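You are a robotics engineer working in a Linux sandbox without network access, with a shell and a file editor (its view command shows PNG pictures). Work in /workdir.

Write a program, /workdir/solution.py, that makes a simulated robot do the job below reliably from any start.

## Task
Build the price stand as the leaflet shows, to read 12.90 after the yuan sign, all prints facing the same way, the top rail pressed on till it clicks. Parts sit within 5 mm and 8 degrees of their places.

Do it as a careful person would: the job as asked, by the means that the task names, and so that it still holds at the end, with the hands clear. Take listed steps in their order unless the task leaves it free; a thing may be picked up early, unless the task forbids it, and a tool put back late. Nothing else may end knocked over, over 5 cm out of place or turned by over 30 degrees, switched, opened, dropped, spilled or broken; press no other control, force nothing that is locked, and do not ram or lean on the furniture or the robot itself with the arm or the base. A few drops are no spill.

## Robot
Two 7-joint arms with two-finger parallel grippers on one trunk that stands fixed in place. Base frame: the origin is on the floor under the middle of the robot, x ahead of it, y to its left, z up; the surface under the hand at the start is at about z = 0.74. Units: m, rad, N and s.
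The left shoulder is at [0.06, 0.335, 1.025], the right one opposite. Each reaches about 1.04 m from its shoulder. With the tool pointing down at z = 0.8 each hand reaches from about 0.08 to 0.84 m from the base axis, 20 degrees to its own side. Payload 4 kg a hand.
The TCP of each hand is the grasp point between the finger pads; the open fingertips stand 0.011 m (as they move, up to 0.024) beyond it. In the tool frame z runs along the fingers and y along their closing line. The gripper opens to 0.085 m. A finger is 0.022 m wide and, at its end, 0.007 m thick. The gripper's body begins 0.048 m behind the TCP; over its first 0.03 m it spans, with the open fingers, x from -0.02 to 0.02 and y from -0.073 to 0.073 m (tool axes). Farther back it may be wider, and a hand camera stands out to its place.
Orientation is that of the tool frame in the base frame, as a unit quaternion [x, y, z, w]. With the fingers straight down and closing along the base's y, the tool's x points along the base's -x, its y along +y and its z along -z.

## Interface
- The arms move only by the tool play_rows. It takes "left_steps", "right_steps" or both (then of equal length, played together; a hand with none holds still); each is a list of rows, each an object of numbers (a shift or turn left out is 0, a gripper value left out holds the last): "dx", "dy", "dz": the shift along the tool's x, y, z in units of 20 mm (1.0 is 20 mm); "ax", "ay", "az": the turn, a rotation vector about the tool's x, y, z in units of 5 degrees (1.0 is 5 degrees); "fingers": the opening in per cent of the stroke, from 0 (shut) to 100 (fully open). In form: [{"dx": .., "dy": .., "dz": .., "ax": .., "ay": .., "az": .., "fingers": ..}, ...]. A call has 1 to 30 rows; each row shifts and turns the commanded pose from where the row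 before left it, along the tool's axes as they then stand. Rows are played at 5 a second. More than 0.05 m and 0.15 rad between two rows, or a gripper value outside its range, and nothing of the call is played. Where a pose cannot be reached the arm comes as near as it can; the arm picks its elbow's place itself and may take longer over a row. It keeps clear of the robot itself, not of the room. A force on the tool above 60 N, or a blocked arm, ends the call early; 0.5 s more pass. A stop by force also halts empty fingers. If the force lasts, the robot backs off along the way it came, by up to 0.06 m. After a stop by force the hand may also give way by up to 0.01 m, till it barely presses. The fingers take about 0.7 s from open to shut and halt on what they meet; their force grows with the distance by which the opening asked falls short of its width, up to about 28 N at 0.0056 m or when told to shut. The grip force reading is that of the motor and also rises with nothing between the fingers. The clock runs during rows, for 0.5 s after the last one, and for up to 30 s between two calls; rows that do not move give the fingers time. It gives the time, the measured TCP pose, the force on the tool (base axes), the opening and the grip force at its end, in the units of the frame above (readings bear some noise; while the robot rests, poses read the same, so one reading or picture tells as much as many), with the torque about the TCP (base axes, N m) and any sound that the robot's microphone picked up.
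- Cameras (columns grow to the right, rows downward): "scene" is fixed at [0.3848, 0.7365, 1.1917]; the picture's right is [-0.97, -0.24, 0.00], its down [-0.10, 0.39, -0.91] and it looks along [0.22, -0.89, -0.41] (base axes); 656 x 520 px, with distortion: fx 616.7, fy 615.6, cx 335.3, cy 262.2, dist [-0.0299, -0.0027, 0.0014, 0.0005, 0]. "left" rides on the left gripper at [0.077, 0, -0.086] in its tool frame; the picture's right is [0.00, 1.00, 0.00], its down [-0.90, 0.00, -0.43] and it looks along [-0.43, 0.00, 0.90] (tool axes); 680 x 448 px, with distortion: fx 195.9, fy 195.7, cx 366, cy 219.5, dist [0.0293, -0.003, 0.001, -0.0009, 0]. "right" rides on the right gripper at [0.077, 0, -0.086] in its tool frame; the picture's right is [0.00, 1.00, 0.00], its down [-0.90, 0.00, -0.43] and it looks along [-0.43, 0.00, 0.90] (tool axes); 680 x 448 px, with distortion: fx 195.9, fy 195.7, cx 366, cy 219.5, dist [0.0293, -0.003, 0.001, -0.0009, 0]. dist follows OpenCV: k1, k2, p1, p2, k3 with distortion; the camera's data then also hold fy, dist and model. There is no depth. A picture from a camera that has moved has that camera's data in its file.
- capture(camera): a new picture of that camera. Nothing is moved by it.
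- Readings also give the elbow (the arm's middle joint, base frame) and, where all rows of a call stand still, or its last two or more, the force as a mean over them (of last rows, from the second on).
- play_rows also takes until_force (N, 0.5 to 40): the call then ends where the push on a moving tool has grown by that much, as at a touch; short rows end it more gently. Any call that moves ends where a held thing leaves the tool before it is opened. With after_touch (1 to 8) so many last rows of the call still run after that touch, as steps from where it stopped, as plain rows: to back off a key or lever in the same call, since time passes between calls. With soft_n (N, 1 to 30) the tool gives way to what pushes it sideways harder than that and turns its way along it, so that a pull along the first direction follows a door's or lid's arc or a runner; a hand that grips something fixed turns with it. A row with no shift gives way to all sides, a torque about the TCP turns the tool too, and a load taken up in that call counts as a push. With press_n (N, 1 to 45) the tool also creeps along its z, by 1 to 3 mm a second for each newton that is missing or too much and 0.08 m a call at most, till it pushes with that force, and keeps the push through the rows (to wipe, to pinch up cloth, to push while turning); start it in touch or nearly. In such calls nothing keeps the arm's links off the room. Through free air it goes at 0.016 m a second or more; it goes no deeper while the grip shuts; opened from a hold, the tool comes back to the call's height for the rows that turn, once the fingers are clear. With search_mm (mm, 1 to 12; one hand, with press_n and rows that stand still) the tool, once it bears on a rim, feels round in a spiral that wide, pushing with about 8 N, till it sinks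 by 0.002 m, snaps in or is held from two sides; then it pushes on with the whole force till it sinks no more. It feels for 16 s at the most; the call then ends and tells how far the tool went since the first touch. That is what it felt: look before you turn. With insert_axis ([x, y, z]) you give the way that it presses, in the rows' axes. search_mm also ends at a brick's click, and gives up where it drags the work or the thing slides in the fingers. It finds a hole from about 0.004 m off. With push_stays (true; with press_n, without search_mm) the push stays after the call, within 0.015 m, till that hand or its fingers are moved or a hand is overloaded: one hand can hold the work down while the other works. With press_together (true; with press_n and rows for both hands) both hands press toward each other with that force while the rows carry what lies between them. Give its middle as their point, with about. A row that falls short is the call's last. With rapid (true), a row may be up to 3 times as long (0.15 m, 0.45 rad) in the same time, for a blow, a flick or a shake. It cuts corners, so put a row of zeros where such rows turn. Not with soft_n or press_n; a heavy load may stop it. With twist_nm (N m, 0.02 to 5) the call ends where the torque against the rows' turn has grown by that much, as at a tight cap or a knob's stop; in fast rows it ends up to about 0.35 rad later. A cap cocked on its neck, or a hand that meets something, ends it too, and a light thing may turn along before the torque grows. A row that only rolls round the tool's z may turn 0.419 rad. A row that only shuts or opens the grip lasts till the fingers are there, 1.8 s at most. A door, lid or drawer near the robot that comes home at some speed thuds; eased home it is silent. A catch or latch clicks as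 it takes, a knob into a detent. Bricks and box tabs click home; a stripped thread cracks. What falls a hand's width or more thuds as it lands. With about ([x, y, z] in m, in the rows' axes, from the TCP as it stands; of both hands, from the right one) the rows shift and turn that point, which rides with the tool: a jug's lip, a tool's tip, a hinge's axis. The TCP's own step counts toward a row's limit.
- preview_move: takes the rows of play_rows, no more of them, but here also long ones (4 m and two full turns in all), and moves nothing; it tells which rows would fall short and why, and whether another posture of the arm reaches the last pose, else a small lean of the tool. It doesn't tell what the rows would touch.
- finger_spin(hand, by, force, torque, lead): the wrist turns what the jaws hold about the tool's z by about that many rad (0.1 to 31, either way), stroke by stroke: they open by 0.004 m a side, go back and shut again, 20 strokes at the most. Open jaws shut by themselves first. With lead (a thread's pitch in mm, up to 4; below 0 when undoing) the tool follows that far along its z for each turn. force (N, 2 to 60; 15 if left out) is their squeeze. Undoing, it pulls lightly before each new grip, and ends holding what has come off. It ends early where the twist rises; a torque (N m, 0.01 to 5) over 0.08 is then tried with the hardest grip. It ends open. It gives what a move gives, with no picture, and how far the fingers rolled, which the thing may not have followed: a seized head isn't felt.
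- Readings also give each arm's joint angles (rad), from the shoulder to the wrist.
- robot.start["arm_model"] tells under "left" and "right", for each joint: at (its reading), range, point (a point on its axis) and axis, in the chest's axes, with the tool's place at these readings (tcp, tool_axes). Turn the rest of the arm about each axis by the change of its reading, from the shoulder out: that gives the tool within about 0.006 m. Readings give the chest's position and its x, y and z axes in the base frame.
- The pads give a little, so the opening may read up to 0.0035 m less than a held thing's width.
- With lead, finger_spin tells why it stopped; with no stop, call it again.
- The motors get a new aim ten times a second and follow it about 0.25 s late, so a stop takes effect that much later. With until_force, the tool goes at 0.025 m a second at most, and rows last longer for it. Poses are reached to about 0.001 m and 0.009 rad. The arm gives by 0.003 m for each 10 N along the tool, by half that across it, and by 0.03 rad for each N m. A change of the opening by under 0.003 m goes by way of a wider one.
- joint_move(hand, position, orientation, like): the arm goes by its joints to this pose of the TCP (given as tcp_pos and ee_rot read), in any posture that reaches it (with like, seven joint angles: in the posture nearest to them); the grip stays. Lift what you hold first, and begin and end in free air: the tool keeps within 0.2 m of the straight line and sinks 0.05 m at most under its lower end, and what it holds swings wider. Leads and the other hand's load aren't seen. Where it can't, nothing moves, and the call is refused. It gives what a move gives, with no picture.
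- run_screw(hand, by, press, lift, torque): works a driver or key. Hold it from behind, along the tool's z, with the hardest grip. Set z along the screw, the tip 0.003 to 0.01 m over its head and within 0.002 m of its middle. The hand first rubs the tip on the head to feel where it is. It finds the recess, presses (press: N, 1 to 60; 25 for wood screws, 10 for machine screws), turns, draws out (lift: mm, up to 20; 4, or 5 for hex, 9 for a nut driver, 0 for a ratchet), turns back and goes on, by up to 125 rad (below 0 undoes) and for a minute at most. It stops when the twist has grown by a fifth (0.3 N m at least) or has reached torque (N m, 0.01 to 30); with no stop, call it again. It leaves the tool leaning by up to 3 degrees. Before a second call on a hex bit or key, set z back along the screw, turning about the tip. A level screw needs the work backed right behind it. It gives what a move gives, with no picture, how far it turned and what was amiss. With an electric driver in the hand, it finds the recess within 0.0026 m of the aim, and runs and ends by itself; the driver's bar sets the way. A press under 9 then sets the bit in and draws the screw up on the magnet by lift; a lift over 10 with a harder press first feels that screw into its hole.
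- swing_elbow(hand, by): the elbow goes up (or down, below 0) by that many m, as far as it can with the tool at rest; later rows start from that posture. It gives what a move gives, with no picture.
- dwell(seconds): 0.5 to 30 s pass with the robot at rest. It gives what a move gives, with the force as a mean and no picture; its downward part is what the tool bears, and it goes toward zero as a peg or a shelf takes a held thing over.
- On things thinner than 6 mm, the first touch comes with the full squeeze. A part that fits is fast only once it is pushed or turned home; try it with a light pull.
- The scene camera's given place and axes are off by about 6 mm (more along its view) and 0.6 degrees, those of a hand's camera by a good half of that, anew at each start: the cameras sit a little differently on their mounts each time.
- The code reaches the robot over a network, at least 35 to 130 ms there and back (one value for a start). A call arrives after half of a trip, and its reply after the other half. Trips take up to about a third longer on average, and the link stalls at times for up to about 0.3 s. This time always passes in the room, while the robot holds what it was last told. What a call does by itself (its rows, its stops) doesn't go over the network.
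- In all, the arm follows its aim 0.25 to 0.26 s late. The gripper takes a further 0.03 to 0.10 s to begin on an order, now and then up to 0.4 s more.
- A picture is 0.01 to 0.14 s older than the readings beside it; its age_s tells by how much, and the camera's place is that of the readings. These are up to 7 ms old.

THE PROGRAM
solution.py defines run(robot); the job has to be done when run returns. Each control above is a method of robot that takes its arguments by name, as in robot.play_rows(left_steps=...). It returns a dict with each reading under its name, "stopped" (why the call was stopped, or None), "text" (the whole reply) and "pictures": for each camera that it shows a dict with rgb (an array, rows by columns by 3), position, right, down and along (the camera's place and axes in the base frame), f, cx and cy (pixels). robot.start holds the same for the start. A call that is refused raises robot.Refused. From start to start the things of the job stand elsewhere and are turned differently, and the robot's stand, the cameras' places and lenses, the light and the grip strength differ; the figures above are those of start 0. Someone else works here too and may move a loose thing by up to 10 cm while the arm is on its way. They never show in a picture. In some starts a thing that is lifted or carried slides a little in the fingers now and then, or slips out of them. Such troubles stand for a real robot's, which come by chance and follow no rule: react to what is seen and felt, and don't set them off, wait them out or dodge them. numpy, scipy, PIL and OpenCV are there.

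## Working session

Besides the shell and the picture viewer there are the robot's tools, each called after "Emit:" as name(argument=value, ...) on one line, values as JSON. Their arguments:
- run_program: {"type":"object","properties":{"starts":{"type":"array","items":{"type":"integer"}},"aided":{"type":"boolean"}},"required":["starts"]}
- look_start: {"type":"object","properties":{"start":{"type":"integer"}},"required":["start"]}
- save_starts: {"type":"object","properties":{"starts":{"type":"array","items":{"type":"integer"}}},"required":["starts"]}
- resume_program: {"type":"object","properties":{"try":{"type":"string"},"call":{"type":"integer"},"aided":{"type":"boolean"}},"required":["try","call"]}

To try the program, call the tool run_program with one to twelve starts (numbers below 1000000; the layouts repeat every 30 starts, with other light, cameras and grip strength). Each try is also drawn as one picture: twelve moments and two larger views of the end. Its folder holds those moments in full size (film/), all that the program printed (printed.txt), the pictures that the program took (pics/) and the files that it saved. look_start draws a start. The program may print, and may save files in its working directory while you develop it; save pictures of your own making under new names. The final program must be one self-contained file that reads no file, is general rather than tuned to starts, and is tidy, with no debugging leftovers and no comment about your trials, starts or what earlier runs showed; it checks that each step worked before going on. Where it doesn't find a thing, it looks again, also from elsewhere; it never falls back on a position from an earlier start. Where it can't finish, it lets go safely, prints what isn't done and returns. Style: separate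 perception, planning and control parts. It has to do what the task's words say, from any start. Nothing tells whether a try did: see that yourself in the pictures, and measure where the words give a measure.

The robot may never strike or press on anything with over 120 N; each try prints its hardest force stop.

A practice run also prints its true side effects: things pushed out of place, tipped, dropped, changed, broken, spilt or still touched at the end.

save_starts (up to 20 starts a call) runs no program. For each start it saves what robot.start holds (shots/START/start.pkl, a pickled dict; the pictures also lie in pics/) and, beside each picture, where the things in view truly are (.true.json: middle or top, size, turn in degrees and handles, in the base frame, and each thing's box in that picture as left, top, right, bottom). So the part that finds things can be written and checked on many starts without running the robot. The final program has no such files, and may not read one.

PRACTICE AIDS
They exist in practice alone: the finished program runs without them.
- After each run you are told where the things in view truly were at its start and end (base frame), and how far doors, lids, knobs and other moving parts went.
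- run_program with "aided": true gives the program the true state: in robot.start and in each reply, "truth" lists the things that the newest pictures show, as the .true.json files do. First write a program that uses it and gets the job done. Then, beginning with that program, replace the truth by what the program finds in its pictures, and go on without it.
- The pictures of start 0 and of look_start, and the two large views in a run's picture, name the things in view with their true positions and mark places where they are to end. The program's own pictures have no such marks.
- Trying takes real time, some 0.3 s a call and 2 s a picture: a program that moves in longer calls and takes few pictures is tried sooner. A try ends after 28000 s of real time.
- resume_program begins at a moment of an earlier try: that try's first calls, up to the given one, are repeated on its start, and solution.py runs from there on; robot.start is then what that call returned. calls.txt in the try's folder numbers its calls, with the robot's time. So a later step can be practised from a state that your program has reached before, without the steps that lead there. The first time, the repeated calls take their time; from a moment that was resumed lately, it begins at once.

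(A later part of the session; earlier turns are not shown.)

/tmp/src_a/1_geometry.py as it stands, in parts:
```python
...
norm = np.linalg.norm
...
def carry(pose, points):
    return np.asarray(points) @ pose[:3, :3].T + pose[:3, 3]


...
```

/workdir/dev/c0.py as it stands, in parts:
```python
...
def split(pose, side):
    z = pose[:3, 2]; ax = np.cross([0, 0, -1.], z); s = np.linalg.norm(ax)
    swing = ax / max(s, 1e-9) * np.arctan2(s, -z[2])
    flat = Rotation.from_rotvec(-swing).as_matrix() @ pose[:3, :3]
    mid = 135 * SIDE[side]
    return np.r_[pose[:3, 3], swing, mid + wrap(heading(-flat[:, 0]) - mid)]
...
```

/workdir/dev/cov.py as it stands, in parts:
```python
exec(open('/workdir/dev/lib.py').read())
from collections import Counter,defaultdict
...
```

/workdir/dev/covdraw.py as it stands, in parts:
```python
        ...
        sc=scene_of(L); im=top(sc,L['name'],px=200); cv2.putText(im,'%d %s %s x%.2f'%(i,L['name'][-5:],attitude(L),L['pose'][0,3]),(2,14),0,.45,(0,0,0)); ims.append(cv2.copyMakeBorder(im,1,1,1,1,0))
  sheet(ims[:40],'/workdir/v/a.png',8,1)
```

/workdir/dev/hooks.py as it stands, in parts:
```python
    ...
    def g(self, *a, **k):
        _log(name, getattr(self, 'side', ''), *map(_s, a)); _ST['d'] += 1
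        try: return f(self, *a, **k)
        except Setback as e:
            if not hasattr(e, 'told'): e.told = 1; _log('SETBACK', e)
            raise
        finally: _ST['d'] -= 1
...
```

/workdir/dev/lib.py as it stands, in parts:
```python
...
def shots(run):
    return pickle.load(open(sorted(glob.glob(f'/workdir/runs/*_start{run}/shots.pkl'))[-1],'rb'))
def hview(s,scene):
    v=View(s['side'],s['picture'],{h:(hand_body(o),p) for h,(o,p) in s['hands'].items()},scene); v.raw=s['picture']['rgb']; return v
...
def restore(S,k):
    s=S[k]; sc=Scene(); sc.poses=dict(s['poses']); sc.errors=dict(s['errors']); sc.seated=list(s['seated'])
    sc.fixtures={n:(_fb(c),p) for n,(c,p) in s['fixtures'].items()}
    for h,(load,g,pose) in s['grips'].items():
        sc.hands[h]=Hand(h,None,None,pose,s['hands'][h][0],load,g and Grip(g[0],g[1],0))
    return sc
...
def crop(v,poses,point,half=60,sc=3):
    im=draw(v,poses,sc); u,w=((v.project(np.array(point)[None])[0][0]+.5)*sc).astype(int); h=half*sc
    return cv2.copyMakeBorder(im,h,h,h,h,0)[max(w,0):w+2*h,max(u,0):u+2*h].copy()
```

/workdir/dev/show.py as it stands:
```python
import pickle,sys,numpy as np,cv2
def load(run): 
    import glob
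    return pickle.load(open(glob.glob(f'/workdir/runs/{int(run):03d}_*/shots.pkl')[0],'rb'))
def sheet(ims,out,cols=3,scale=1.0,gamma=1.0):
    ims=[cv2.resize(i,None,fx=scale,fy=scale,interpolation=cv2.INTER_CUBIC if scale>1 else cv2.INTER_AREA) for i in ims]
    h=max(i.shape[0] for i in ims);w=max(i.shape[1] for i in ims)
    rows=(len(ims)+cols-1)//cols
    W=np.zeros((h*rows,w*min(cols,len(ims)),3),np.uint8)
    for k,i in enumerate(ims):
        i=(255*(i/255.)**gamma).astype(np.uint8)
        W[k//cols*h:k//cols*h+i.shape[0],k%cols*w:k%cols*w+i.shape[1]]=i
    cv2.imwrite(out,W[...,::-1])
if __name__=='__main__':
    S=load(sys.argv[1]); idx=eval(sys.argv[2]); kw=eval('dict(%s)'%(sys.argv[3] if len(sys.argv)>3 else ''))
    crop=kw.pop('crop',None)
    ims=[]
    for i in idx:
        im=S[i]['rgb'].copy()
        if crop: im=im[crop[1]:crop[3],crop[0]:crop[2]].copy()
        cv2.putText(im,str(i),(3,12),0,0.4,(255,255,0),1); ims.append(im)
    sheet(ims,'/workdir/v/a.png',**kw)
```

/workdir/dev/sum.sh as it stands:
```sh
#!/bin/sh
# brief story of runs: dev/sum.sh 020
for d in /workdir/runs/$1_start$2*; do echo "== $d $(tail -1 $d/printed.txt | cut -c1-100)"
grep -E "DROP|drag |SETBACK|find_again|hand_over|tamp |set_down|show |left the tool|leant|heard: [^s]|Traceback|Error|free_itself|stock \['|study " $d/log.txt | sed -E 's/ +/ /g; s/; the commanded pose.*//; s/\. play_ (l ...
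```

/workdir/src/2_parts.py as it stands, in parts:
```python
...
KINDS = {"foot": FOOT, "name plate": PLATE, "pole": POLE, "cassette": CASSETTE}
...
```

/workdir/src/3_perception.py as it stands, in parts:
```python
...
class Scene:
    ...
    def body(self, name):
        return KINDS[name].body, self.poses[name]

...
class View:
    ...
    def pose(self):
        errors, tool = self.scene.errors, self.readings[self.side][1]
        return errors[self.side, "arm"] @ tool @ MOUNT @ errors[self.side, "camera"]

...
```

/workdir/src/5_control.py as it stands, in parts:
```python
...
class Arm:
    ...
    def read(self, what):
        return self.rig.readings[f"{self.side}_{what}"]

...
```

Emit:
run_program(starts=[361,365,368,374,380,383], aided=true)

```text
start 361: the program ran to its end; ended at 1033 s after 518 calls; force stops 0; side effects: none; picture: runs/022_start361/film.png
truly, at the start (base frame, m): price stand foot middle [0.625, 0.008, 0.766], turned -11.0 degrees; square pole middle [0.555, 0.17, 0.788], turned -90.0 degrees; figure cassette middle [0.74, 0.26, 0.796], turned -90.0 degrees; yuan sign tile middle [0.55, -0.26, 0.777], turned -90.0 degrees; figure one tile middle [0.7, -0.14, 0.777], turned -90.0 degrees; figure two tile middle [0.625, -0.2, 0.777], turned -90.0 degrees; figure nine tile middle [0.55, -0.14, 0.777], turned -90.0 degrees; figure nought tile middle [0.625, -0.14, 0.777], turned -90.0 degrees; sale star middle [0.701, -0.245, 0.784], turned -90.0 degrees; name plate middle [0.555, 0.29, 0.764], turned -90.0 degrees; top rail middle [0.633, 0.303, 0.758], turned -73.0 degrees; figure five tile middle [0.55, -0.2, 0.777], turned -90.0 degrees; figure seven tile middle [0.625, -0.26, 0.777], turned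 -90.0 degrees
truly, at the end (base frame, m): price stand foot middle [0.45, 0.012, 0.766], turned -10.0 degrees; square pole middle [0.452, 0.024, 0.8], turned 170.0 degrees; figure cassette middle [0.452, 0.024, 0.864], turned -10.0 degrees; yuan sign tile middle [0.373, 0.039, 0.882], turned -10.0 degrees; figure one tile middle [0.48, -0.008, 0.789], turned -29.0 degrees; figure two tile middle [0.453, 0.024, 0.882], turned -11.0 degrees; figure nine tile middle [0.492, 0.017, 0.882], turned -11.0 degrees; figure nought tile middle [0.531, 0.01, 0.882], turned -10.0 degrees; sale star middle [0.701, -0.245, 0.784], turned -90.0 degrees; name plate middle [0.442, -0.03, 0.776], turned -10.0 degrees; top rail middle [0.633, 0.303, 0.758], turned -73.0 degrees; figure five tile middle [0.55, -0.2, 0.777], turned -90.0 degrees; figure seven tile middle [0.625, -0.26, 0.777], turned -90.0 degrees; cup price ticket middle [0.645, 0.46, 0.767], turned -180.0 degrees; shelf divider middle [0.665, 0.505, 0.791], turned 0.0 degrees; shelf divider middle [0.665, 0.55, 0.791], turned 0.0 degrees
Stopped (tile 1: there is no free grip on the tile 1). Not done: tile 1, top rail, star.

start 365: the program ran to its end; ended at 935 s after 555 calls; force stops 0; side effects: none; picture: runs/022_start365/film.png
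truly, at the start (base frame, m): price stand foot middle [0.576, -0.038, 0.766], turned 97.0 degrees; square pole middle [0.555, 0.12, 0.788], turned -90.0 degrees; figure cassette middle [0.74, 0.21, 0.796], turned -90.0 degrees; yuan sign tile middle [0.55, -0.31, 0.777], turned -90.0 degrees; figure one tile middle [0.7, -0.19, 0.777], turned -90.0 degrees; figure two tile middle [0.625, -0.25, 0.777], turned -90.0 degrees; figure nine tile middle [0.55, -0.19, 0.777], turned -90.0 degrees; figure nought tile middle [0.625, -0.19, 0.777], turned -90.0 degrees; sale star middle [0.701, -0.295, 0.784], turned -90.0 degrees; name plate middle [0.555, 0.24, 0.764], turned -90.0 degrees; top rail middle [0.637, 0.209, 0.758], turned -94.0 degrees; figure five tile middle [0.55, -0.25, 0.777], turned -90.0 degrees; figure seven tile middle [0.625, -0.31, 0.777], turned -90.0 degrees; cup price ticket middle [0.645, 0.41, 0.767], turned -180.0 degrees; shelf divider middle [0.665, 0.455, 0.791], turned 0.0 degrees; shelf divider middle [0.665, 0.5, 0.791], turned 0.0 degrees
truly, at the end (base frame, m): price stand foot middle [0.463, -0.031, 0.766], turned 97.0 degrees; square pole middle [0.451, -0.033, 0.8], turned -83.0 degrees; figure cassette middle [0.451, -0.033, 0.864], turned 97.0 degrees; yuan sign tile middle [0.461, -0.112, 0.882], turned 97.0 degrees; figure one tile middle [0.456, -0.072, 0.882], turned 97.0 degrees; figure two tile middle [0.452, -0.033, 0.882], turned 96.0 degrees; figure nine tile middle [0.447, 0.007, 0.882], turned 96.0 degrees; figure nought tile middle [0.442, 0.047, 0.882], turned 96.0 degrees; sale star middle [0.45, -0.033, 0.956], turned 97.0 degrees; name plate middle [0.504, -0.027, 0.776], turned 97.0 degrees; top rail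 middle [0.451, -0.033, 0.918], turned -83.0 degrees; figure five tile middle [0.55, -0.25, 0.777], turned -90.0 degrees; figure seven tile middle [0.625, -0.31, 0.777], turned -90.0 degrees; cup price ticket middle [0.645, 0.41, 0.767], turned -180.0 degrees; green paper cup middle [0.555, 0.577, 0.765], turned -105.0 degrees; shelf divider middle [0.665, 0.455, 0.791], turned 0.0 degrees
The price stand is built.

start 368: the program ran to its end; ended at 490 s after 253 calls; force stops 0; side effects: none; picture: runs/022_start368/film.png
truly, at the start (base frame, m): price stand foot middle [0.525, 0.021, 0.766], turned -74.0 degrees; square pole middle [0.605, 0.17, 0.788], turned -90.0 degrees; figure cassette middle [0.79, 0.26, 0.796], turned -90.0 degrees; yuan sign tile middle [0.6, -0.26, 0.777], turned -90.0 degrees; figure one tile middle [0.75, -0.14, 0.777], turned -90.0 degrees; figure two tile middle [0.675, -0.2, 0.777], turned -90.0 degrees; figure nine tile middle [0.6, -0.14, 0.777], turned -90.0 degrees; figure nought tile middle [0.675, -0.14, 0.777], turned -90.0 degrees; sale star middle [0.751, -0.245, 0.784], turned -90.0 degrees; name plate middle [0.605, 0.29, 0.764], turned -90.0 degrees; top rail middle [0.503, 0.34, 0.752], turned 82.0 degrees; figure five tile middle [0.6, -0.2, 0.777], turned -90.0 degrees; figure seven tile middle [0.675, -0.26, 0.777], turned -90.0 degrees; cup price ticket middle [0.695, 0.46, 0.767], turned -180.0 degrees; shelf divider middle [0.715, 0.505, 0.791], turned 0.0 degrees; shelf divider middle [0.715, 0.55, 0.791], turned 0.0 degrees
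truly, at the end (base frame, m): price stand foot middle [0.467, 0.016, 0.766], turned -73.0 degrees; square pole middle [0.605, 0.17, 0.788], turned -90.0 degrees; figure cassette middle [0.79, 0.26, 0.796], turned -90.0 degrees; yuan sign tile middle [0.6, -0.26, 0.777], turned -90.0 degrees; figure one tile middle [0.75, -0.14, 0.777], turned -90.0 degrees; figure two tile middle [0.675, -0.2, 0.777], turned -90.0 degrees; figure nine tile middle [0.6, -0.14, 0.777], turned -90.0 degrees; figure nought tile middle [0.675, -0.14, 0.777], turned -90.0 degrees; sale star middle [0.751, -0.245, 0.784], turned -90.0 degrees; name plate middle [0.443, 0.028, 0.765], turned -75.0 degrees; top rail middle [0.503, 0.34, 0.752], turned 82.0 degrees; figure five tile middle [0.6, -0.2, 0.777], turned -90.0 degrees; figure seven tile middle [0.675, -0.26, 0.777], turned -90.0 degrees; cup price ticket middle [0.695, 0.46, 0.767], turned -180.0 degrees; green paper cup middle [0.605, 0.627, 0.765], turned -105.0 degrees; shelf divider middle [0.715, 0.505, 0.791], turned 0.0 degrees
Stopped (name plate: the fingers didn't close on the name plate as they should). Not done: name plate, pole, cassette, tile yuan, tile 1, tile 2, tile 9, tile 0, top rail, star.

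start 374: the program ran to its end; ended at 1416 s after 863 calls; force stops 0; side effects: none; picture: runs/022_start374/film.png
truly, at the start (base frame, m): price stand foot middle [0.549, -0.03, 0.766], turned -138.0 degrees; square pole middle [0.605, 0.12, 0.788], turned -90.0 degrees; figure cassette middle [0.79, 0.21, 0.796], turned -90.0 degrees; yuan sign tile middle [0.6, -0.31, 0.777], turned -90.0 degrees; figure one tile middle [0.75, -0.19, 0.777], turned -90.0 degrees; figure two tile middle [0.675, -0.25, 0.777], turned -90.0 degrees; figure nine tile middle [0.6, -0.19, 0.777], turned -90.0 degrees; figure nought tile middle [0.675, -0.19, 0.777], turned -90.0 degrees; sale star middle [0.751, -0.295, 0.784], turned -90.0 degrees; name plate middle [0.605, 0.24, 0.764], turned -90.0 degrees; top rail middle [0.717, -0.032, 0.752], turned -71.0 degrees; figure five tile middle [0.6, -0.25, 0.777], turned -90.0 degrees; figure seven tile middle [0.675, -0.31, 0.777], turned -90.0 degrees
truly, at the end (base frame, m): price stand foot middle [0.481, -0.017, 0.766], turned -140.0 degrees; figure cassette middle [0.489, -0.027, 0.864], turned -140.0 degrees; figure nought tile middle [0.428, -0.078, 0.882], turned -140.0 degrees; sale star middle [0.489, -0.026, 0.956], turned -139.0 degrees; name plate middle [0.454, 0.016, 0.776], turned -140.0 degrees; top rail middle [0.489, -0.027, 0.918], turned 40.0 degrees; figure five tile middle [0.6, -0.25, 0.777], turned -90.0 degrees; figure seven tile middle [0.675, -0.31, 0.777], turned -90.0 degrees; cup price ticket middle [0.695, 0.41, 0.767], turned -180.0 degrees; shelf divider middle [0.715, 0.455, 0.791], turned 0.0 degrees
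The price stand is built.

start 380: the program ran to its end; ended at 562 s after 313 calls; force stops 0; side effects: none; picture: runs/022_start380/film.png
truly, at the start (base frame, m): price stand foot middle [0.497, 0.021, 0.766], turned 146.0 degrees; square pole middle [0.555, 0.17, 0.788], turned -90.0 degrees; figure cassette middle [0.74, 0.26, 0.796], turned -90.0 degrees; yuan sign tile middle [0.55, -0.26, 0.777], turned -90.0 degrees; figure one tile middle [0.7, -0.14, 0.777], turned -90.0 degrees; figure two tile middle [0.625, -0.2, 0.777], turned -90.0 degrees; figure nine tile middle [0.55, -0.14, 0.777], turned -90.0 degrees; figure nought tile middle [0.625, -0.14, 0.777], turned -90.0 degrees; sale star middle [0.701, -0.245, 0.784], turned -90.0 degrees; name plate middle [0.555, 0.29, 0.764], turned -90.0 degrees; top rail middle [0.379, 0.284, 0.752], turned -59.0 degrees; figure five tile middle [0.55, -0.2, 0.777], turned -90.0 degrees; figure seven tile middle [0.625, -0.26, 0.777], turned -90.0 degrees
truly, at the end (base frame, m): price stand foot middle [0.461, 0.026, 0.766], turned 146.0 degrees; square pole middle [0.454, 0.017, 0.8], turned 146.0 degrees; figure cassette middle [0.455, 0.261, 0.789], turned 117.0 degrees; yuan sign tile middle [0.55, -0.26, 0.777], turned -90.0 degrees; figure one tile middle [0.7, -0.14, 0.777], turned -90.0 degrees; figure two tile middle [0.625, -0.2, 0.777], turned -90.0 degrees; figure nine tile middle [0.55, -0.14, 0.777], turned -90.0 degrees; figure nought tile middle [0.625, -0.14, 0.777], turned -90.0 degrees; sale star middle [0.701, -0.245, 0.784], turned -90.0 degrees; name plate middle [0.485, 0.062, 0.776], turned 146.0 degrees; top rail middle [0.375, 0.353, 0.752],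 turned -69.0 degrees; figure five tile middle [0.55, -0.2, 0.777], turned -90.0 degrees; figure seven tile middle [0.625, -0.26, 0.777], turned -90.0 degrees; cup price ticket middle [0.645, 0.46, 0.767], turned -180.0 degrees; shelf divider middle [0.665, 0.505, 0.791], turned 0.0 degrees; green paper cup middle [0.555, 0.627, 0.765], turned -105.0 degrees
Stopped (cassette: the pole isn't where it was). Not done: cassette, tile yuan, tile 1, tile 2, tile 9, tile 0, top rail, star.

start 383: the program ran to its end; ended at 1317 s after 682 calls; force stops 0; side effects: none; picture: runs/022_start383/film.png
truly, at the start (base frame, m): price stand foot middle [0.56, 0.006, 0.766], turned 18.0 degrees; square pole middle [0.605, 0.17, 0.788], turned -90.0 degrees; figure cassette middle [0.79, 0.26, 0.796], turned -90.0 degrees; yuan sign tile middle [0.6, -0.26, 0.777], turned -90.0 degrees; figure one tile middle [0.75, -0.14, 0.777], turned -90.0 degrees; figure two tile middle [0.675, -0.2, 0.777], turned -90.0 degrees; figure nine tile middle [0.6, -0.14, 0.777], turned -90.0 degrees; figure nought tile middle [0.675, -0.14, 0.777], turned -90.0 degrees; sale star middle [0.751, -0.245, 0.784], turned -90.0 degrees; name plate middle [0.605, 0.29, 0.764], turned -90.0 degrees; top rail middle [0.443, 0.231, 0.752], turned -62.0 degrees; figure five tile middle [0.6, -0.2, 0.777], turned -90.0 degrees; figure seven tile middle [0.675, -0.26, 0.777], turned -90.0 degrees
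truly, at the end (base frame, m): price stand foot middle [0.479, 0.01, 0.766], turned 18.0 degrees; square pole middle [0.476, 0.022, 0.8], turned -72.0 degrees; figure cassette middle [0.476, 0.022, 0.864], turned 18.0 degrees; yuan sign tile middle [0.4, -0.004, 0.882], turned 18.0 degrees; figure one tile middle [0.437, 0.009, 0.882], turned 18.0 degrees; figure two tile middle [0.475, 0.021, 0.882], turned 18.0 degrees; sale star middle [0.751, -0.245, 0.784], turned -90.0 degrees; name plate middle [0.493, -0.03, 0.776], turned 18.0 degrees; top rail middle [0.424, 0.077, 0.752], turned 17.0 degrees; figure five tile middle [0.6, -0.2, 0.777], turned -90.0 degrees; figure seven tile middle [0.675, -0.26, 0.777], turned -90.0 degrees; cup price ticket middle [0.695, 0.46, 0.767], turned -180.0 degrees; green paper cup middle [0.605, 0.627, 0.765], turned -105.0 degrees; shelf divider middle [0.715, 0.505, 0.791], turned 0.0 degrees
Stopped (top rail: there is no free grip on the top rail). Not done: top rail, star.
```

```bash
cd /workdir; sh dev/sum.sh 022 | sed -E 's/SETBACK/!/g; s/find_again/FA/g; s/the fingers/tf/g; s/name plate/plate/g; s/ [0-9]+\.[0-9] / /g; s/;[0-9]+\.[0-9] /;/g' | cut -c1-1900
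```

```text
== /workdir/runs/022_start361 Stopped (tile 1: there is no free grip on the tile 1). Not done: tile 1, top rail, star.
 study foot; DROP plate 5 14; ! the plate left tf; FA plate; study plate; hand_over left; show left; DROP tile yuan 1 11; ! the tile yuan left tf; FA tile yuan; study tile yuan; hand_over right; DROP tile 1 8 11; right ['heard: thud']; ! the tile 1 left tf; FA tile 1; study tile 1; study tile 1; ! there is no free grip on the tile 1; FA tile 1; study tile 1; ! there is no free grip on the tile 1; FA tile 1; study tile 1; ! there is no free grip on the tile 1; FA tile 1; study tile 1; ! there is no free grip on the tile 1; FA tile 1; study tile 1; ! there is no free grip on the tile 1; ! tile 1: there is no free grip on the tile 1; FA tile 1; study tile 1; ! there is no free grip on the tile 1; FA tile 1; study tile 1; ! there is no free grip on the tile 1; FA tile 1; study tile 1; ! there is no free grip on the tile 1; FA tile 1; study tile 1; ! there is no free grip on the tile 1; FA tile 1;study tile 1;! there is no free grip on the tile 1;! tile 1: there is no free grip on the tile 1;
== /workdir/runs/022_start365 The price stand is built.
 study foot; DROP pole 1 11; ! the pole left tf; FA pole; study pole; DROP tile 2 15 24; right ['heard: thud']; ! the tile 2 left tf; FA tile 2; study tile 2; set_down right ; FA tile 2; study tile 2; set_down right ; FA tile 2; study tile 2; hand_over right; DROP tile 9 13 25; ! the tile 9 left tf; FA tile 9; study tile 9; DROP tile 0 13 25; right ['heard: thud']; ! the tile 0 left tf; FA tile 0; study tile 0; hand_over right;
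== /workdir/runs/022_start368 Stopped (plate: tf didn't close on the plate as they should). Not done: name plat
 stock ['tile 1']; study foot; DROP plate 9 10; ! the plate left tf; FA plate; study plate; ! tf didn't close on the plate as they should; FA plate; study plate; ! tf didn't close on the plate as they should; FA plate; study plate; ! tf didn't close on the plate as they should; FA plate; study plate; drag plate; FA plate; study plate; ! tf didn't close on the plate as they should; FA plate; study plate; ! tf didn't close on the plate as they should; ! plate: tf didn't close on the plate as they should;
== /workdir/runs/022_start374 The price stand is built.
 study foot; DROP plate 5 8; ! the plate left tf; FA plate; study plate; hand_over left; show left; DROP cassette 10 11; left ['heard: thud']; ! the cassette left tf; FA cassette; study cassette; hand_over right; FA tile 2; right ['stopped in row 1 (right hand): the held thing left the tool; study tile 2; DROP top rail 12 13; ! the top rail left tf; FA top rail; study top rail; ! tf met something on the way to the top rail; FA top rail; study top rail; hand_over right; ! tf didn't close on the top rail as they should; hand_over right; ! tf didn't close on the top rail as they should; hand_over right; left ['stopped in row 1 (left hand): the held thing left the tool; ! the left arm was stopped: stopped in row 1 (left hand): the held thing left the tool; free_itself left; hand_over right; ! tf didn't close on the top rail as they should; set_down right ; FA top rail; study top rail; ! tf didn't close on the top rail as they should; FA top rail; study top rail; left ['stopped in row 1 (right hand): the held thing left the tool; ! the top rail left tf; FA top rail; study top rail;DROP star 10 12;right ['heard: thud'];!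 the star left tf;FA star;study star;! the star didn't go in;! the star didn't go in;! the star didn't go in;! the star didn't go in;set_down right ;FA star;study star;set_down right ;FA star;study star;FA star;right ['stopped in row 1 (right hand): the held thing left the tool;study star;hand_over right;
== /workdir/runs/022_start380 Stopped (cassette: the pole isn't where it was). Not done: cassette, tile yuan, tile 1, tile 2, tile
 study foot; DROP plate 10 16; ! the plate left tf; FA plate; study plate; drag plate; FA plate; study plate; hand_over left; show left; DROP pole 2 6; ! the pole left tf; FA pole; study pole; ! the pole isn't where it was; FA pole; study pole; ! the pole isn't where it was; FA pole; study pole; ! the pole isn't where it was; FA pole; study pole; ! the pole isn't where it was; FA pole; study pole; set_down left ; ! the pole isn't where it was; ! cassette: the pole isn't where it was; set_down left ;
== /workdir/runs/022_start383 Stopped (top rail: there is no free grip on the top rail). Not done: top rail, star.
 stock ['tile 1']; study foot; DROP plate 6 14; ! the plate left tf; FA plate; study plate; hand_over left; show left; DROP pole 1 6; ! the pole left tf; FA pole; study pole; drag pole; FA pole; study pole; study pole; study pole; DROP tile 2 3 15; ! the tile 2 left tf; FA tile 2; study tile 2; drag tile 2; hand_over right; DROP top rail 10 15; left ['heard: thud']; ! the top rail left tf; FA top rail; study top rail; ! there is no free grip on the top rail; FA top rail; study top rail;! there is no free grip on the top rail;FA top rail;study top rail;! there is no free grip on the top rail;FA top rail;study top rail;! there is no free grip on the top rail;FA top rail;study top rail;! there is no free grip on the top rail;! top rail: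 there is no free grip on the top rail;
```

```bash
cd /workdir; cat > dev/vw.py <<'E'
# usage: vw.py start:name:k,k,k ...   (k = shot index; pose from the next shot that has it)
exec(open('/workdir/dev/lib.py').read())
ims=[]
for a in sys.argv[1:]:
    st,n,ks=a.split(':'); n=n.replace('_',' '); S=shots(st); ks=[int(k) for k in ks.split(',')]
    kp=[k for k in range(max(ks)+1,len(S)) if n in S[k]['poses']]; kp=kp[0] if kp else max(ks)
    for k in ks:
        sc=restore(S,k); p=S[k]['poses'].get(n) if S[k]['grips'][S[k]['side']][0]==n or any(g[0]==n for g in S[k]['grips'].values()) else S[kp]['poses'].get(n)
        v=hview(S[k],sc); m=carry(p,KINDS[n].body.middle); d=norm(v.pose[:3,3]-m); half=int(min(150,max(45,1.3*196*KINDS[n].body.radius/d)))
        im=cv2.resize(crop(v,{n:p},m,half,3),(330,330),interpolation=cv2.INTER_AREA); cv2.putText(im,'%s %d'%(st,k),(3,14),0,.5,(0,0,255)); ims.append(im)
sheet(ims,'/workdir/v/a.png',5,1)
E
grep -E "way round|confirm name|SETB|close_on|DROP|drag|play_" runs/022_start368/log.txt | sed -n '12,34p' | cut -c1-200; echo; grep -E "way round tile 1" runs/022_start361/log.txt | head -3 | cut -c1-200;  grep -E "way round top" runs/022_start383/log.txt | sed -n 2,3p| cut -c1-200; grep -E "way round pole|confirm pole|check_seat pole" runs/022_start380/log.txt | cut -c1-200
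```

```text
 104.5  way round pole [14, 15, 16, 17] (604.7 169.2 746.0|0.1 -0.4 89.4) lead inf sup 0.65
 142.5      close_on left foot grasp(left w28 o48 (0.0 12.0 46.6|180.0 0.0 0.0))
 148.7        . play_ left {'until_force': 5} [536.4  23.7 786. ] 0.0484 [0.3, 0.7, 0.4]  []
 153.5    . play_ left {'until_force': 28} [477.8  19.6 787.9] 0.0283 [12.1, 1.4, 0.0]  []
 166.6      way round foot [19, 20, 21] (466.4 15.0 740.4|-0.0 0.0 -73.5) lead 7.6 sup 0.67
 180.5      confirm name plate [22] sup 0.86 moved (0.1 -0.1 0.0|-0.0 0.0 -0.0) ERR [-0.3 -1.   0.1] -0.0
 180.5      close_on left name plate grasp(left w4 o24 (0.0 0.0 39.3|180.0 0.0 0.0))
 185.3        . play_ left {'until_force': 5} [605.  288.5 784.7] 0.0237 [0.4, 0.2, 0.1]  []
 189.0      DROP name plate 9 10 (426.4 2.6 830.2|180.0 0.0 -73.5)
 193.6      SETBACK the name plate left the fingers
 224.2        way round name plate [26, 27, 28] (423.3 14.9 773.6|110.8 0.4 106.4) lead 0.0 sup 0.75
 235.7      confirm name plate [29] sup 0.91 moved (-1.0 -0.1 0.3|0.0 0.3 -0.9) ERR [-0.1 -2.2  1. ] 180.0
 235.7      close_on right name plate grasp(right w36 o48 (-51.0 21.7 18.0|90.0 0.0 0.0))
 241.4        . play_ right {'until_force': 4} [462.7 -25.8 789.9] 0.0476 [0.1, -0.1, 0.0]  []
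 242.7        . play_ right {'until_force': 2.5} [462.9 -26.1 789.7] 0.0476 [0.1, -0.8, 0.5]  []
 247.8        SETBACK the fingers didn't close on the name plate as they should
 275.3        way round name plate [33, 34, 35] (422.8 13.4 770.0|105.6 0.1 106.6) lead 0.0 sup 0.83
 284.7      confirm name plate [36] sup 0.86 moved (1.0 0.3 -0.6|-0.0 -0.1 1.0) ERR [-1.3 -1.8 -0.4] 179.3
 284.7      close_on left name plate grasp(left w36 o56 (34.0 21.7 18.0|-90.0 0.0 -180.0))
 287.5        . play_ left {'until_force': 4} [436.   52.1 789.1] 0.0566 [-0.1, -1.2, 0.9]  []
 289.0        . play_ left {'until_force': 2.5} [436.   53.5 787.6] 0.0566 [-0.1, -0.2, 0.1]  []
 295.2        SETBACK the fingers didn't close on the name plate as they should
 320.6        way round name plate [40, 41, 42] (461.2 25.1 760.7|74.5 -0.2 -73.4) lead 0.0 sup 0.78

 527.0        way round tile 1 [70, 71, 72] (480.4 -9.6 758.1|-0.9 0.5 -27.4) lead 0.0 sup 0.78
 537.4      way round tile 1 [73, 74, 75] (481.1 -9.2 758.0|0.4 -0.1 -31.0) lead 0.8 sup 0.86
 581.7        way round tile 1 [79, 80, 81] (481.5 -8.3 758.1|0.6 -0.0 -29.6) lead 1.2 sup 0.88
 104.7  way round top rail [14, 15, 16, 17] (444.1 231.1 740.8|-1.2 -0.0 118.0) lead inf sup 0.90
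 922.2        way round top rail [141, 142, 143] (425.6 76.6 741.0|-0.9 0.1 -163.1) lead 3.0 sup 0.94
  43.3  way round pole [6, 7, 8, 9] (553.0 172.0 746.4|-1.3 -0.1 -88.2) lead inf sup 0.62
 293.9      confirm pole [42] sup 0.49 moved (1.0 -0.8 0.0|0.0 0.0 0.1) ERR [-1.6  1.2  0.8] 2.1
 325.4        way round pole [46, 47, 48] (518.3 115.8 739.7|0.1 0.2 163.6) lead inf sup 0.72
 334.1      confirm pole [49] sup 0.70 moved (-0.7 1.5 0.0|-0.1 -0.0 0.0) ERR [-0.5  0.2  0.2] -88.4
 361.9      check_seat pole [56, 57] sup 0.62 off seat (-0.1 0.0 -0.2|-0.5 0.1 0.1) home ERR [-0.9  1.   0.3] -0.4
 382.6      confirm pole [59, 60] sup 0.29 moved (-0.1 -0.1 0.0|0.1 -0.1 -0.0) 
 408.5        way round pole [64, 65, 66] (452.1 20.1 758.9|-0.3 -2.2 138.7) lead inf sup 0.58
 416.7      confirm pole [67, 68] sup 0.28 moved (0.1 0.1 -0.0|-0.2 0.1 0.1) 
 442.4        way round pole [72, 73, 74] (453.4 17.6 758.5|0.2 -0.2 144.4) lead inf sup 0.62
 450.5      confirm pole [75, 76] sup 0.31 moved (0.3 0.2 0.0|-0.2 0.1 -0.0) 
 475.6        way round pole [80, 81, 82] (453.7 17.5 758.5|0.0 -0.0 146.8) lead inf sup 0.65
 484.1      confirm pole [83, 84] sup 0.30 moved (0.3 0.1 0.1|-0.1 0.1 -0.0) 
 510.6        way round pole [88, 89, 90] (453.2 16.5 758.8|1.0 -0.0 147.1) lead inf sup 0.62
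 541.0      confirm pole [92, 93] sup 0.32 moved (0.2 0.1 0.1|-0.1 0.1 -0.0) 
```

```bash
cd /workdir; OMP_NUM_THREADS=1 python3 dev/vw.py 368:name_plate:26,27,28,41 361:tile_1:73,74 383:top_rail:141,142 380:pole:59,60 && echo ok
```

```text
ok
```

View /workdir/v/a.png

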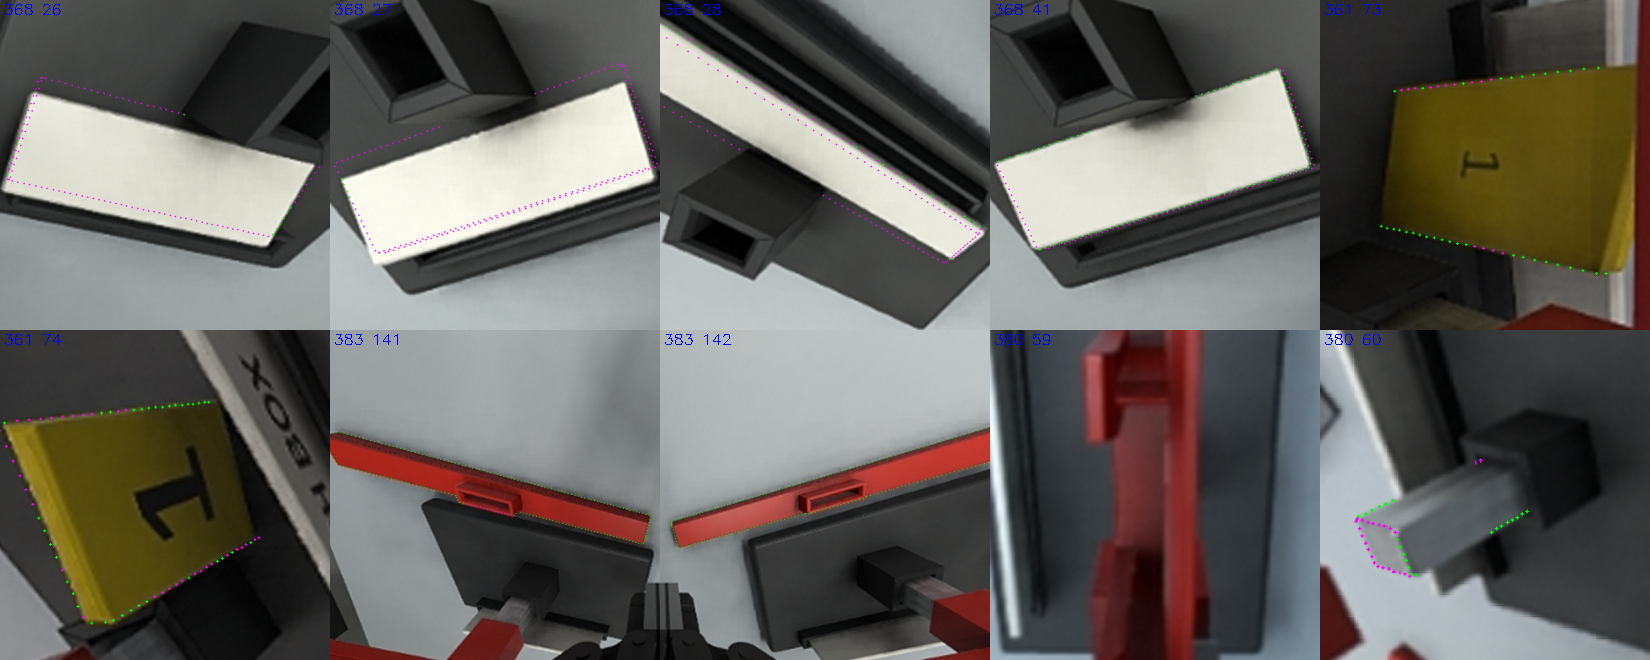

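```bash
cd /workdir; head -c 600 runs/022_start368/calls.txt; echo; grep -n -E "^ *(10[0-9]|11[0-9])\b" runs/022_start368/calls.txt | cut -c1-150 | sed -n 8,16p; grep -E "way round|confirm name|close_on|drag|play_" runs/022_start368/log.txt | sed -n '34,48p' | cut -c1-170; echo; sed -n '/DROP top rail/,$p' runs/022_start374/log.txt | grep -E "way round|confirm|close_on|SETB|load |set_down|hand_over|DROP|left the" | sed -E 's/ +/ /g; s/off seat.*//' | cut -c1-150 | head -34
```

```text
1 3.4 s joint_move
2 6.5 s joint_move
3 10.3 s play_rows
4 10.4 s capture
5 12.0 s play_rows
6 12.1 s capture
7 15.5 s play_rows
8 15.5 s capture
9 18.9 s play_rows
10 19.0 s capture
11 22.7 s play_rows
12 23.6 s play_rows
13 23.8 s capture
14 26.4 s play_rows
15 29.9 s play_rows
16 30.0 s capture
17 31.6 s play_rows
18 31.6 s capture
19 35.1 s play_rows
20 35.1 s capture
21 38.5 s play_rows
22 38.5 s capture
23 42.1 s play_rows
24 42.9 s play_rows
25 43.0 s capture
26 76.1 s play_rows
27 79.6 s play_rows
28 79.7 s capture
29 82.2 s play_rows
30 82.3 s capture
31 85.3 s play_rows
32 85.4 s cap
107:107 242.7 s play_rows
108:108 243.5 s play_rows
109:109 244.7 s play_rows
110:110 245.9 s play_rows
111:111 247.8 s play_rows
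112:112 249.4 s dwell
113:113 250.9 s play_rows
114:114 252.5 s play_rows
115:115 252.6 s capture
 340.1        . play_ left {'until_force': 2.5} [443.3  46.1 789.8] 0.0563 [0.3, 0.2, 0.7]  []
 371.8        way round name plate [47, 48, 49] (461.0 24.7 760.8|74.4 -0.4 -73.5) lead 0.0 sup 0.73
 371.8    drag  name plate
 381.3      . play_ left {'until_force': 3} [443.   20.2 807.2] 0.0 [-0.1, 0.8, 0.0]  []
 383.6      . play_ left {'until_force': 2} [444.5  19.1 795.4] 0.0 [-0.9, 0.2, 1.8]  []
 384.9      . play_ left {'press_n': 4} [444.6  19.  795.3] 0.0 [-1.0, 0.9, 3.0]  []
 389.1      . play_ left {'press_n': 4} [408.5  79.7 791.8] 0.0 [-0.1, -1.1, -0.3]  []
 409.9        way round name plate [53, 54, 55] (459.5 30.0 762.7|76.8 -1.4 -79.1) lead 0.0 sup 0.77
 415.9      confirm name plate [56] sup 0.89 moved (0.4 -0.2 -0.4|0.0 -0.0 -0.5) ERR [-0.2 -1.6  0.5] -0.2
 415.9      close_on left name plate grasp(left w36 o56 (-34.0 21.7 18.0|90.0 0.0 0.0))
 422.6        . play_ left {'until_force': 4} [440.8  61.6 789.5] 0.0561 [1.1, 0.0, 0.4]  []
 424.5        . play_ left {'until_force': 2.5} [441.2  61.1 786.4] 0.0561 [-0.3, -0.2, -0.7]  []
 455.8        way round name plate [60, 61, 62] (459.5 29.7 762.0|76.1 -1.6 -78.0) lead 0.0 sup 0.75
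 468.4      confirm name plate [63] sup 0.85 moved (-0.3 -0.0 -0.0|-0.1 0.2 0.7) ERR [-0.6 -0.6  0.3] 0.3
 468.4      close_on left name plate grasp(left w36 o56 (-34.0 21.7 18.0|-90.0 0.0 -180.0))

 639.3 DROP top rail 12 13 (485.8 -19.6 977.6|179.2 -25.0 -50.2)
 644.9 SETBACK the top rail left the fingers
 668.6 way round top rail [105, 106, 107] (558.4 -61.6 762.3|-74.0 -6.0 59.4) lead 5.5 sup 0.85
 680.1 confirm top rail [108] sup 0.82 moved (0.2 -1.0 -0.8|0.2 -0.0 -0.3) ERR [ 1.2 -1.4 1.4] -179.7
 680.1 close_on right top rail grasp(right w12 o32 (0.0 -15.2 5.8|-90.0 0.0 0.0))
 688.7 SETBACK the fingers met something on the way to the top rail
 715.0 way round top rail [112, 113, 114] (563.0 -63.7 760.4|-74.2 -5.3 57.7) lead 5.3 sup 0.83
 729.2 confirm top rail [115] sup 0.77 moved (-0.6 -1.9 0.2|0.4 -0.0 0.5) ERR [ 1. -1.6 2.5] 179.9
 729.2 close_on right top rail grasp(right w12 o32 (0.0 -15.2 5.8|90.0 0.0 180.0))
 734.9 hand_over right
 742.3 load top rail [116, 117] sup 0.62 slid (1.2 5.8 0.2|0.0 2.4 2.1) ERR [ 0.9 0.2 11.2] 179.5 
 746.0 load top rail [118, 119] sup 0.61 slid (0.1 -0.8 -0.2|0.2 0.4 -0.0) ERR [ 1.4 -0.6 11.2] 179.3 
 746.0 close_on left top rail grasp(left w38 o54 (0.0 -8.7 37.8|180.0 -25.0 90.0))
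 760.1 SETBACK the fingers didn't close on the top rail as they should
 761.7 hand_over right
 771.0 load top rail [120, 121] sup 0.64 slid (0.2 0.7 0.1|0.2 -0.1 -0.5) ERR [ 2. 0.6 11.6] 178.8 
 774.6 load top rail [122, 123] sup 0.61 slid (0.5 -0.8 -0.1|0.1 0.0 0.1) ERR [ 2.5 -0.2 11.9] 178.9 
 774.6 close_on left top rail grasp(left w38 o54 (0.0 -8.7 37.8|180.0 -25.0 90.0))
 790.2 SETBACK the fingers didn't close on the top rail as they should
 791.8 hand_over right
 801.1 load top rail [124, 125] sup 0.65 slid (-0.3 1.0 0.1|0.1 -0.1 -0.4) ERR [ 2.3 0.2 11.4] 178.6 
 804.2 load top rail [126, 127] sup 0.59 slid (0.1 -0.6 -0.2|-0.1 -0.0 0.1) ERR [ 2.4 -0.3 11.6] 178.7 
 804.2 close_on left top rail grasp(left w38 o54 (0.0 -8.7 37.8|180.0 -25.0 90.0))
 811.9 . play_ left {} [619.7 -77.3 936.8] 0.0215 [-2.9, 1.1, 2.4] ['stopped in row 1 (left hand): the held thing left the tool; the commanded pose is
 811.9 SETBACK the left arm was stopped: stopped in row 1 (left hand): the held thing left the tool; the commanded pose is now the measured one
 821.6 hand_over right
 828.7 load top rail [128, 129] sup 0.64 slid (-0.5 0.8 0.2|-0.1 -0.0 -0.5) ERR [ 2.5 0.8 11.1] 178.6 
 832.3 load top rail [130, 131] sup 0.58 slid (0.0 -0.8 -0.1|-0.1 -0.0 0.1) ERR [ 2.6 -0. 11.4] 178.6 
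 832.3 close_on left top rail grasp(left w38 o54 (0.0 -8.7 37.8|180.0 -25.0 90.0))
 850.0 SETBACK the fingers didn't close on the top rail as they should
 851.6 set_down right 
 902.4 way round top rail [135, 136, 137] (442.0 -380.7 753.8|-107.8 0.1 -30.4) lead 6.4 sup 0.93
 908.4 confirm top rail [138] sup 0.85 moved (0.3 -0.9 0.6|-0.2 0.1 -0.2) ERR [ 1.4 -1.3 1.8] 179.6
 908.4 close_on right top rail grasp(right w12 o32 (0.0 -15.2 5.8|-90.0 0.0 0.0))
```

```bash
cd /workdir; sed -n '/DROP star/,$p' runs/022_start374/log.txt | grep -E "way round|confirm|close_on|SETB|load |set_down|hand_over|DROP|left the|press" | sed -E 's/ +/ /g' | cut -c1-175 | head -16; OMP_NUM_THREADS=1 python3 dev/vw.py 374:top_rail:108,116,117,118,119 && echo ok
```

```text
1064.5 DROP star 10 12 (512.1 -47.2 1017.1|179.3 0.7 39.4)
1069.4 SETBACK the star left the fingers
1094.9 way round star [165, 166, 167] (380.5 -179.2 724.7|-0.4 0.1 -142.9) lead 0.8 sup 0.58
1101.2 confirm star [168] sup 0.87 moved (0.3 0.6 0.0|-0.1 0.0 0.0) ERR [ 0.7 -1.1 -15.2] -179.9
1101.2 close_on right star grasp(right w4 o24 (0.0 0.0 68.3|180.0 0.0 180.0))
1110.6 confirm foot [169, 170] sup 0.76 moved (-0.0 0.2 0.1|-0.0 0.0 0.1) ERR [ 0.8 -1.2 -0.1] -0.5
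1110.6 confirm top rail [169, 170] sup 0.89 moved (0.3 0.4 -0.3|0.5 0.7 0.1) ERR [ 0.7 -0.4 1.4] 179.6
1110.6 load star [169, 170] sup 0.56 slid (0.5 0.2 0.8|-0.4 -0.1 -0.9) ERR [ 0.8 -2.5 -13.9] 179.3 off seat (-0.3 0.5 39.6|-0.7 -0.6 -1.3)
1115.2 confirm foot [171, 172] sup 0.77 moved (-0.1 0.1 0.1|-0.0 0.0 -0.0) ERR [ 0.9 -1.2 -0. ] -0.5
1115.2 confirm top rail [171, 172] sup 0.90 moved (0.0 0.0 0.0|0.4 0.1 0.1) ERR [ 0.7 -0.5 1.4] 179.7
1115.2 load star [171, 172] sup 0.56 slid (-0.5 0.1 -0.2|-0.1 -0.2 -0.4) ERR [ 1.2 -2. -14.3] 178.4 off seat (-0.3 -0.3 17.2|-0.6 -0.5 -0.3)
1116.5 confirm foot [173, 174] sup 0.75 moved (-0.0 -0.4 0.2|-0.0 0.0 0.0) ERR [ 0.7 -0.9 0.2] -0.5
1116.5 confirm top rail [173, 174] sup 0.89 moved (0.0 0.2 -0.2|0.2 0.0 0.1) ERR [ 0.6 -0.4 1.4] 179.8
1116.5 load star [173, 174] sup 0.58 slid (-0.1 -0.1 0.2|0.4 -0.0 0.0) ERR [ 1.9 -1.4 -14.3] 178.9 off seat (-0.3 0.9 17.2|0.5 0.1 0.1)
1121.5 . play_ right {'press_n': 5.0} [487.7 -24.6 982.2] 0.0035 [-0.1, 0.3, 4.2] []
1121.5 load star [175, 176] sup 0.81 slid (-0.3 -0.1 -0.1|0.1 0.2 -0.1) ERR [ 1.3 -0.7 -14. ] 178.9 off seat (-2.1 -1.2 -5.4|0.1 0.7 0.1)Traceback (most recent call last):
  File "/workdir/dev/vw.py", line 10, in <module>
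    im=cv2.resize(crop(v,{n:p},m,half,3),(330,330),interpolation=cv2.INTER_AREA); cv2.putText(im,'%s %d'%(st,k),(3,14),0,.5,(0,0,255)); ims.append(im)
cv2.error: OpenCV(4.12.0) /io/opencv/modules/imgproc/src/resize.cpp:4208: error: (-215:Assertion failed) !ssize.empty() in function 'resize'
```

View /workdir/v/a.png

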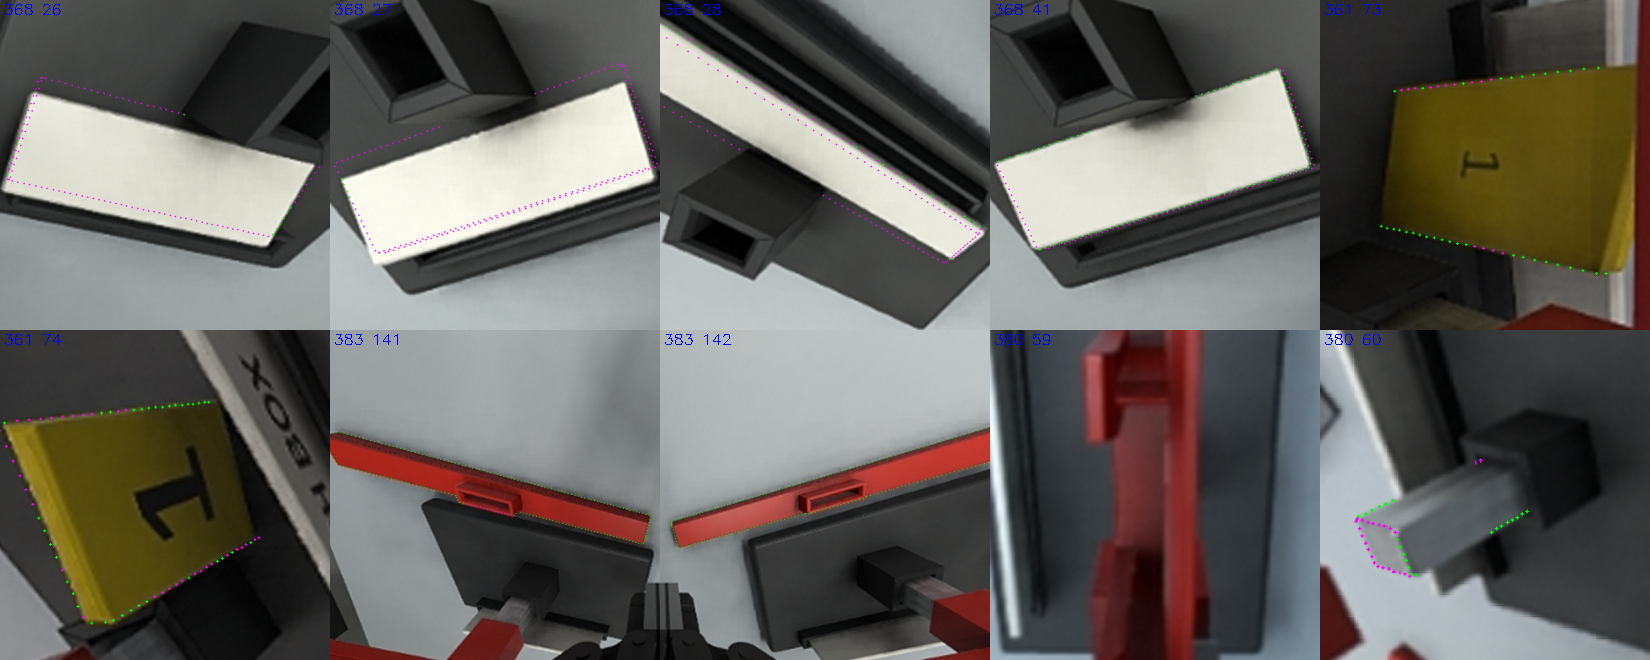

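```bash
cd /workdir; python3 - <<'E'
s=open('dev/lib.py').read()
s=s.replace("    return cv2.copyMakeBorder(im,h,h,h,h,0)[max(w,0)","    u=min(u,im.shape[1]); w=min(w,im.shape[0])\n    return cv2.copyMakeBorder(im,h,h,h,h,0)[max(w,0)").replace("[max(w,0):w+2*h,max(u,0):u+2*h]","[max(w,0):max(w,0)+2*h,max(u,0):max(u,0)+2*h]")
open('dev/lib.py','w').write(s)
E
OMP_NUM_THREADS=1 python3 dev/vw.py 374:top_rail:116,117,118,119 374:star:165 && echo ok
```

```text
ok
```

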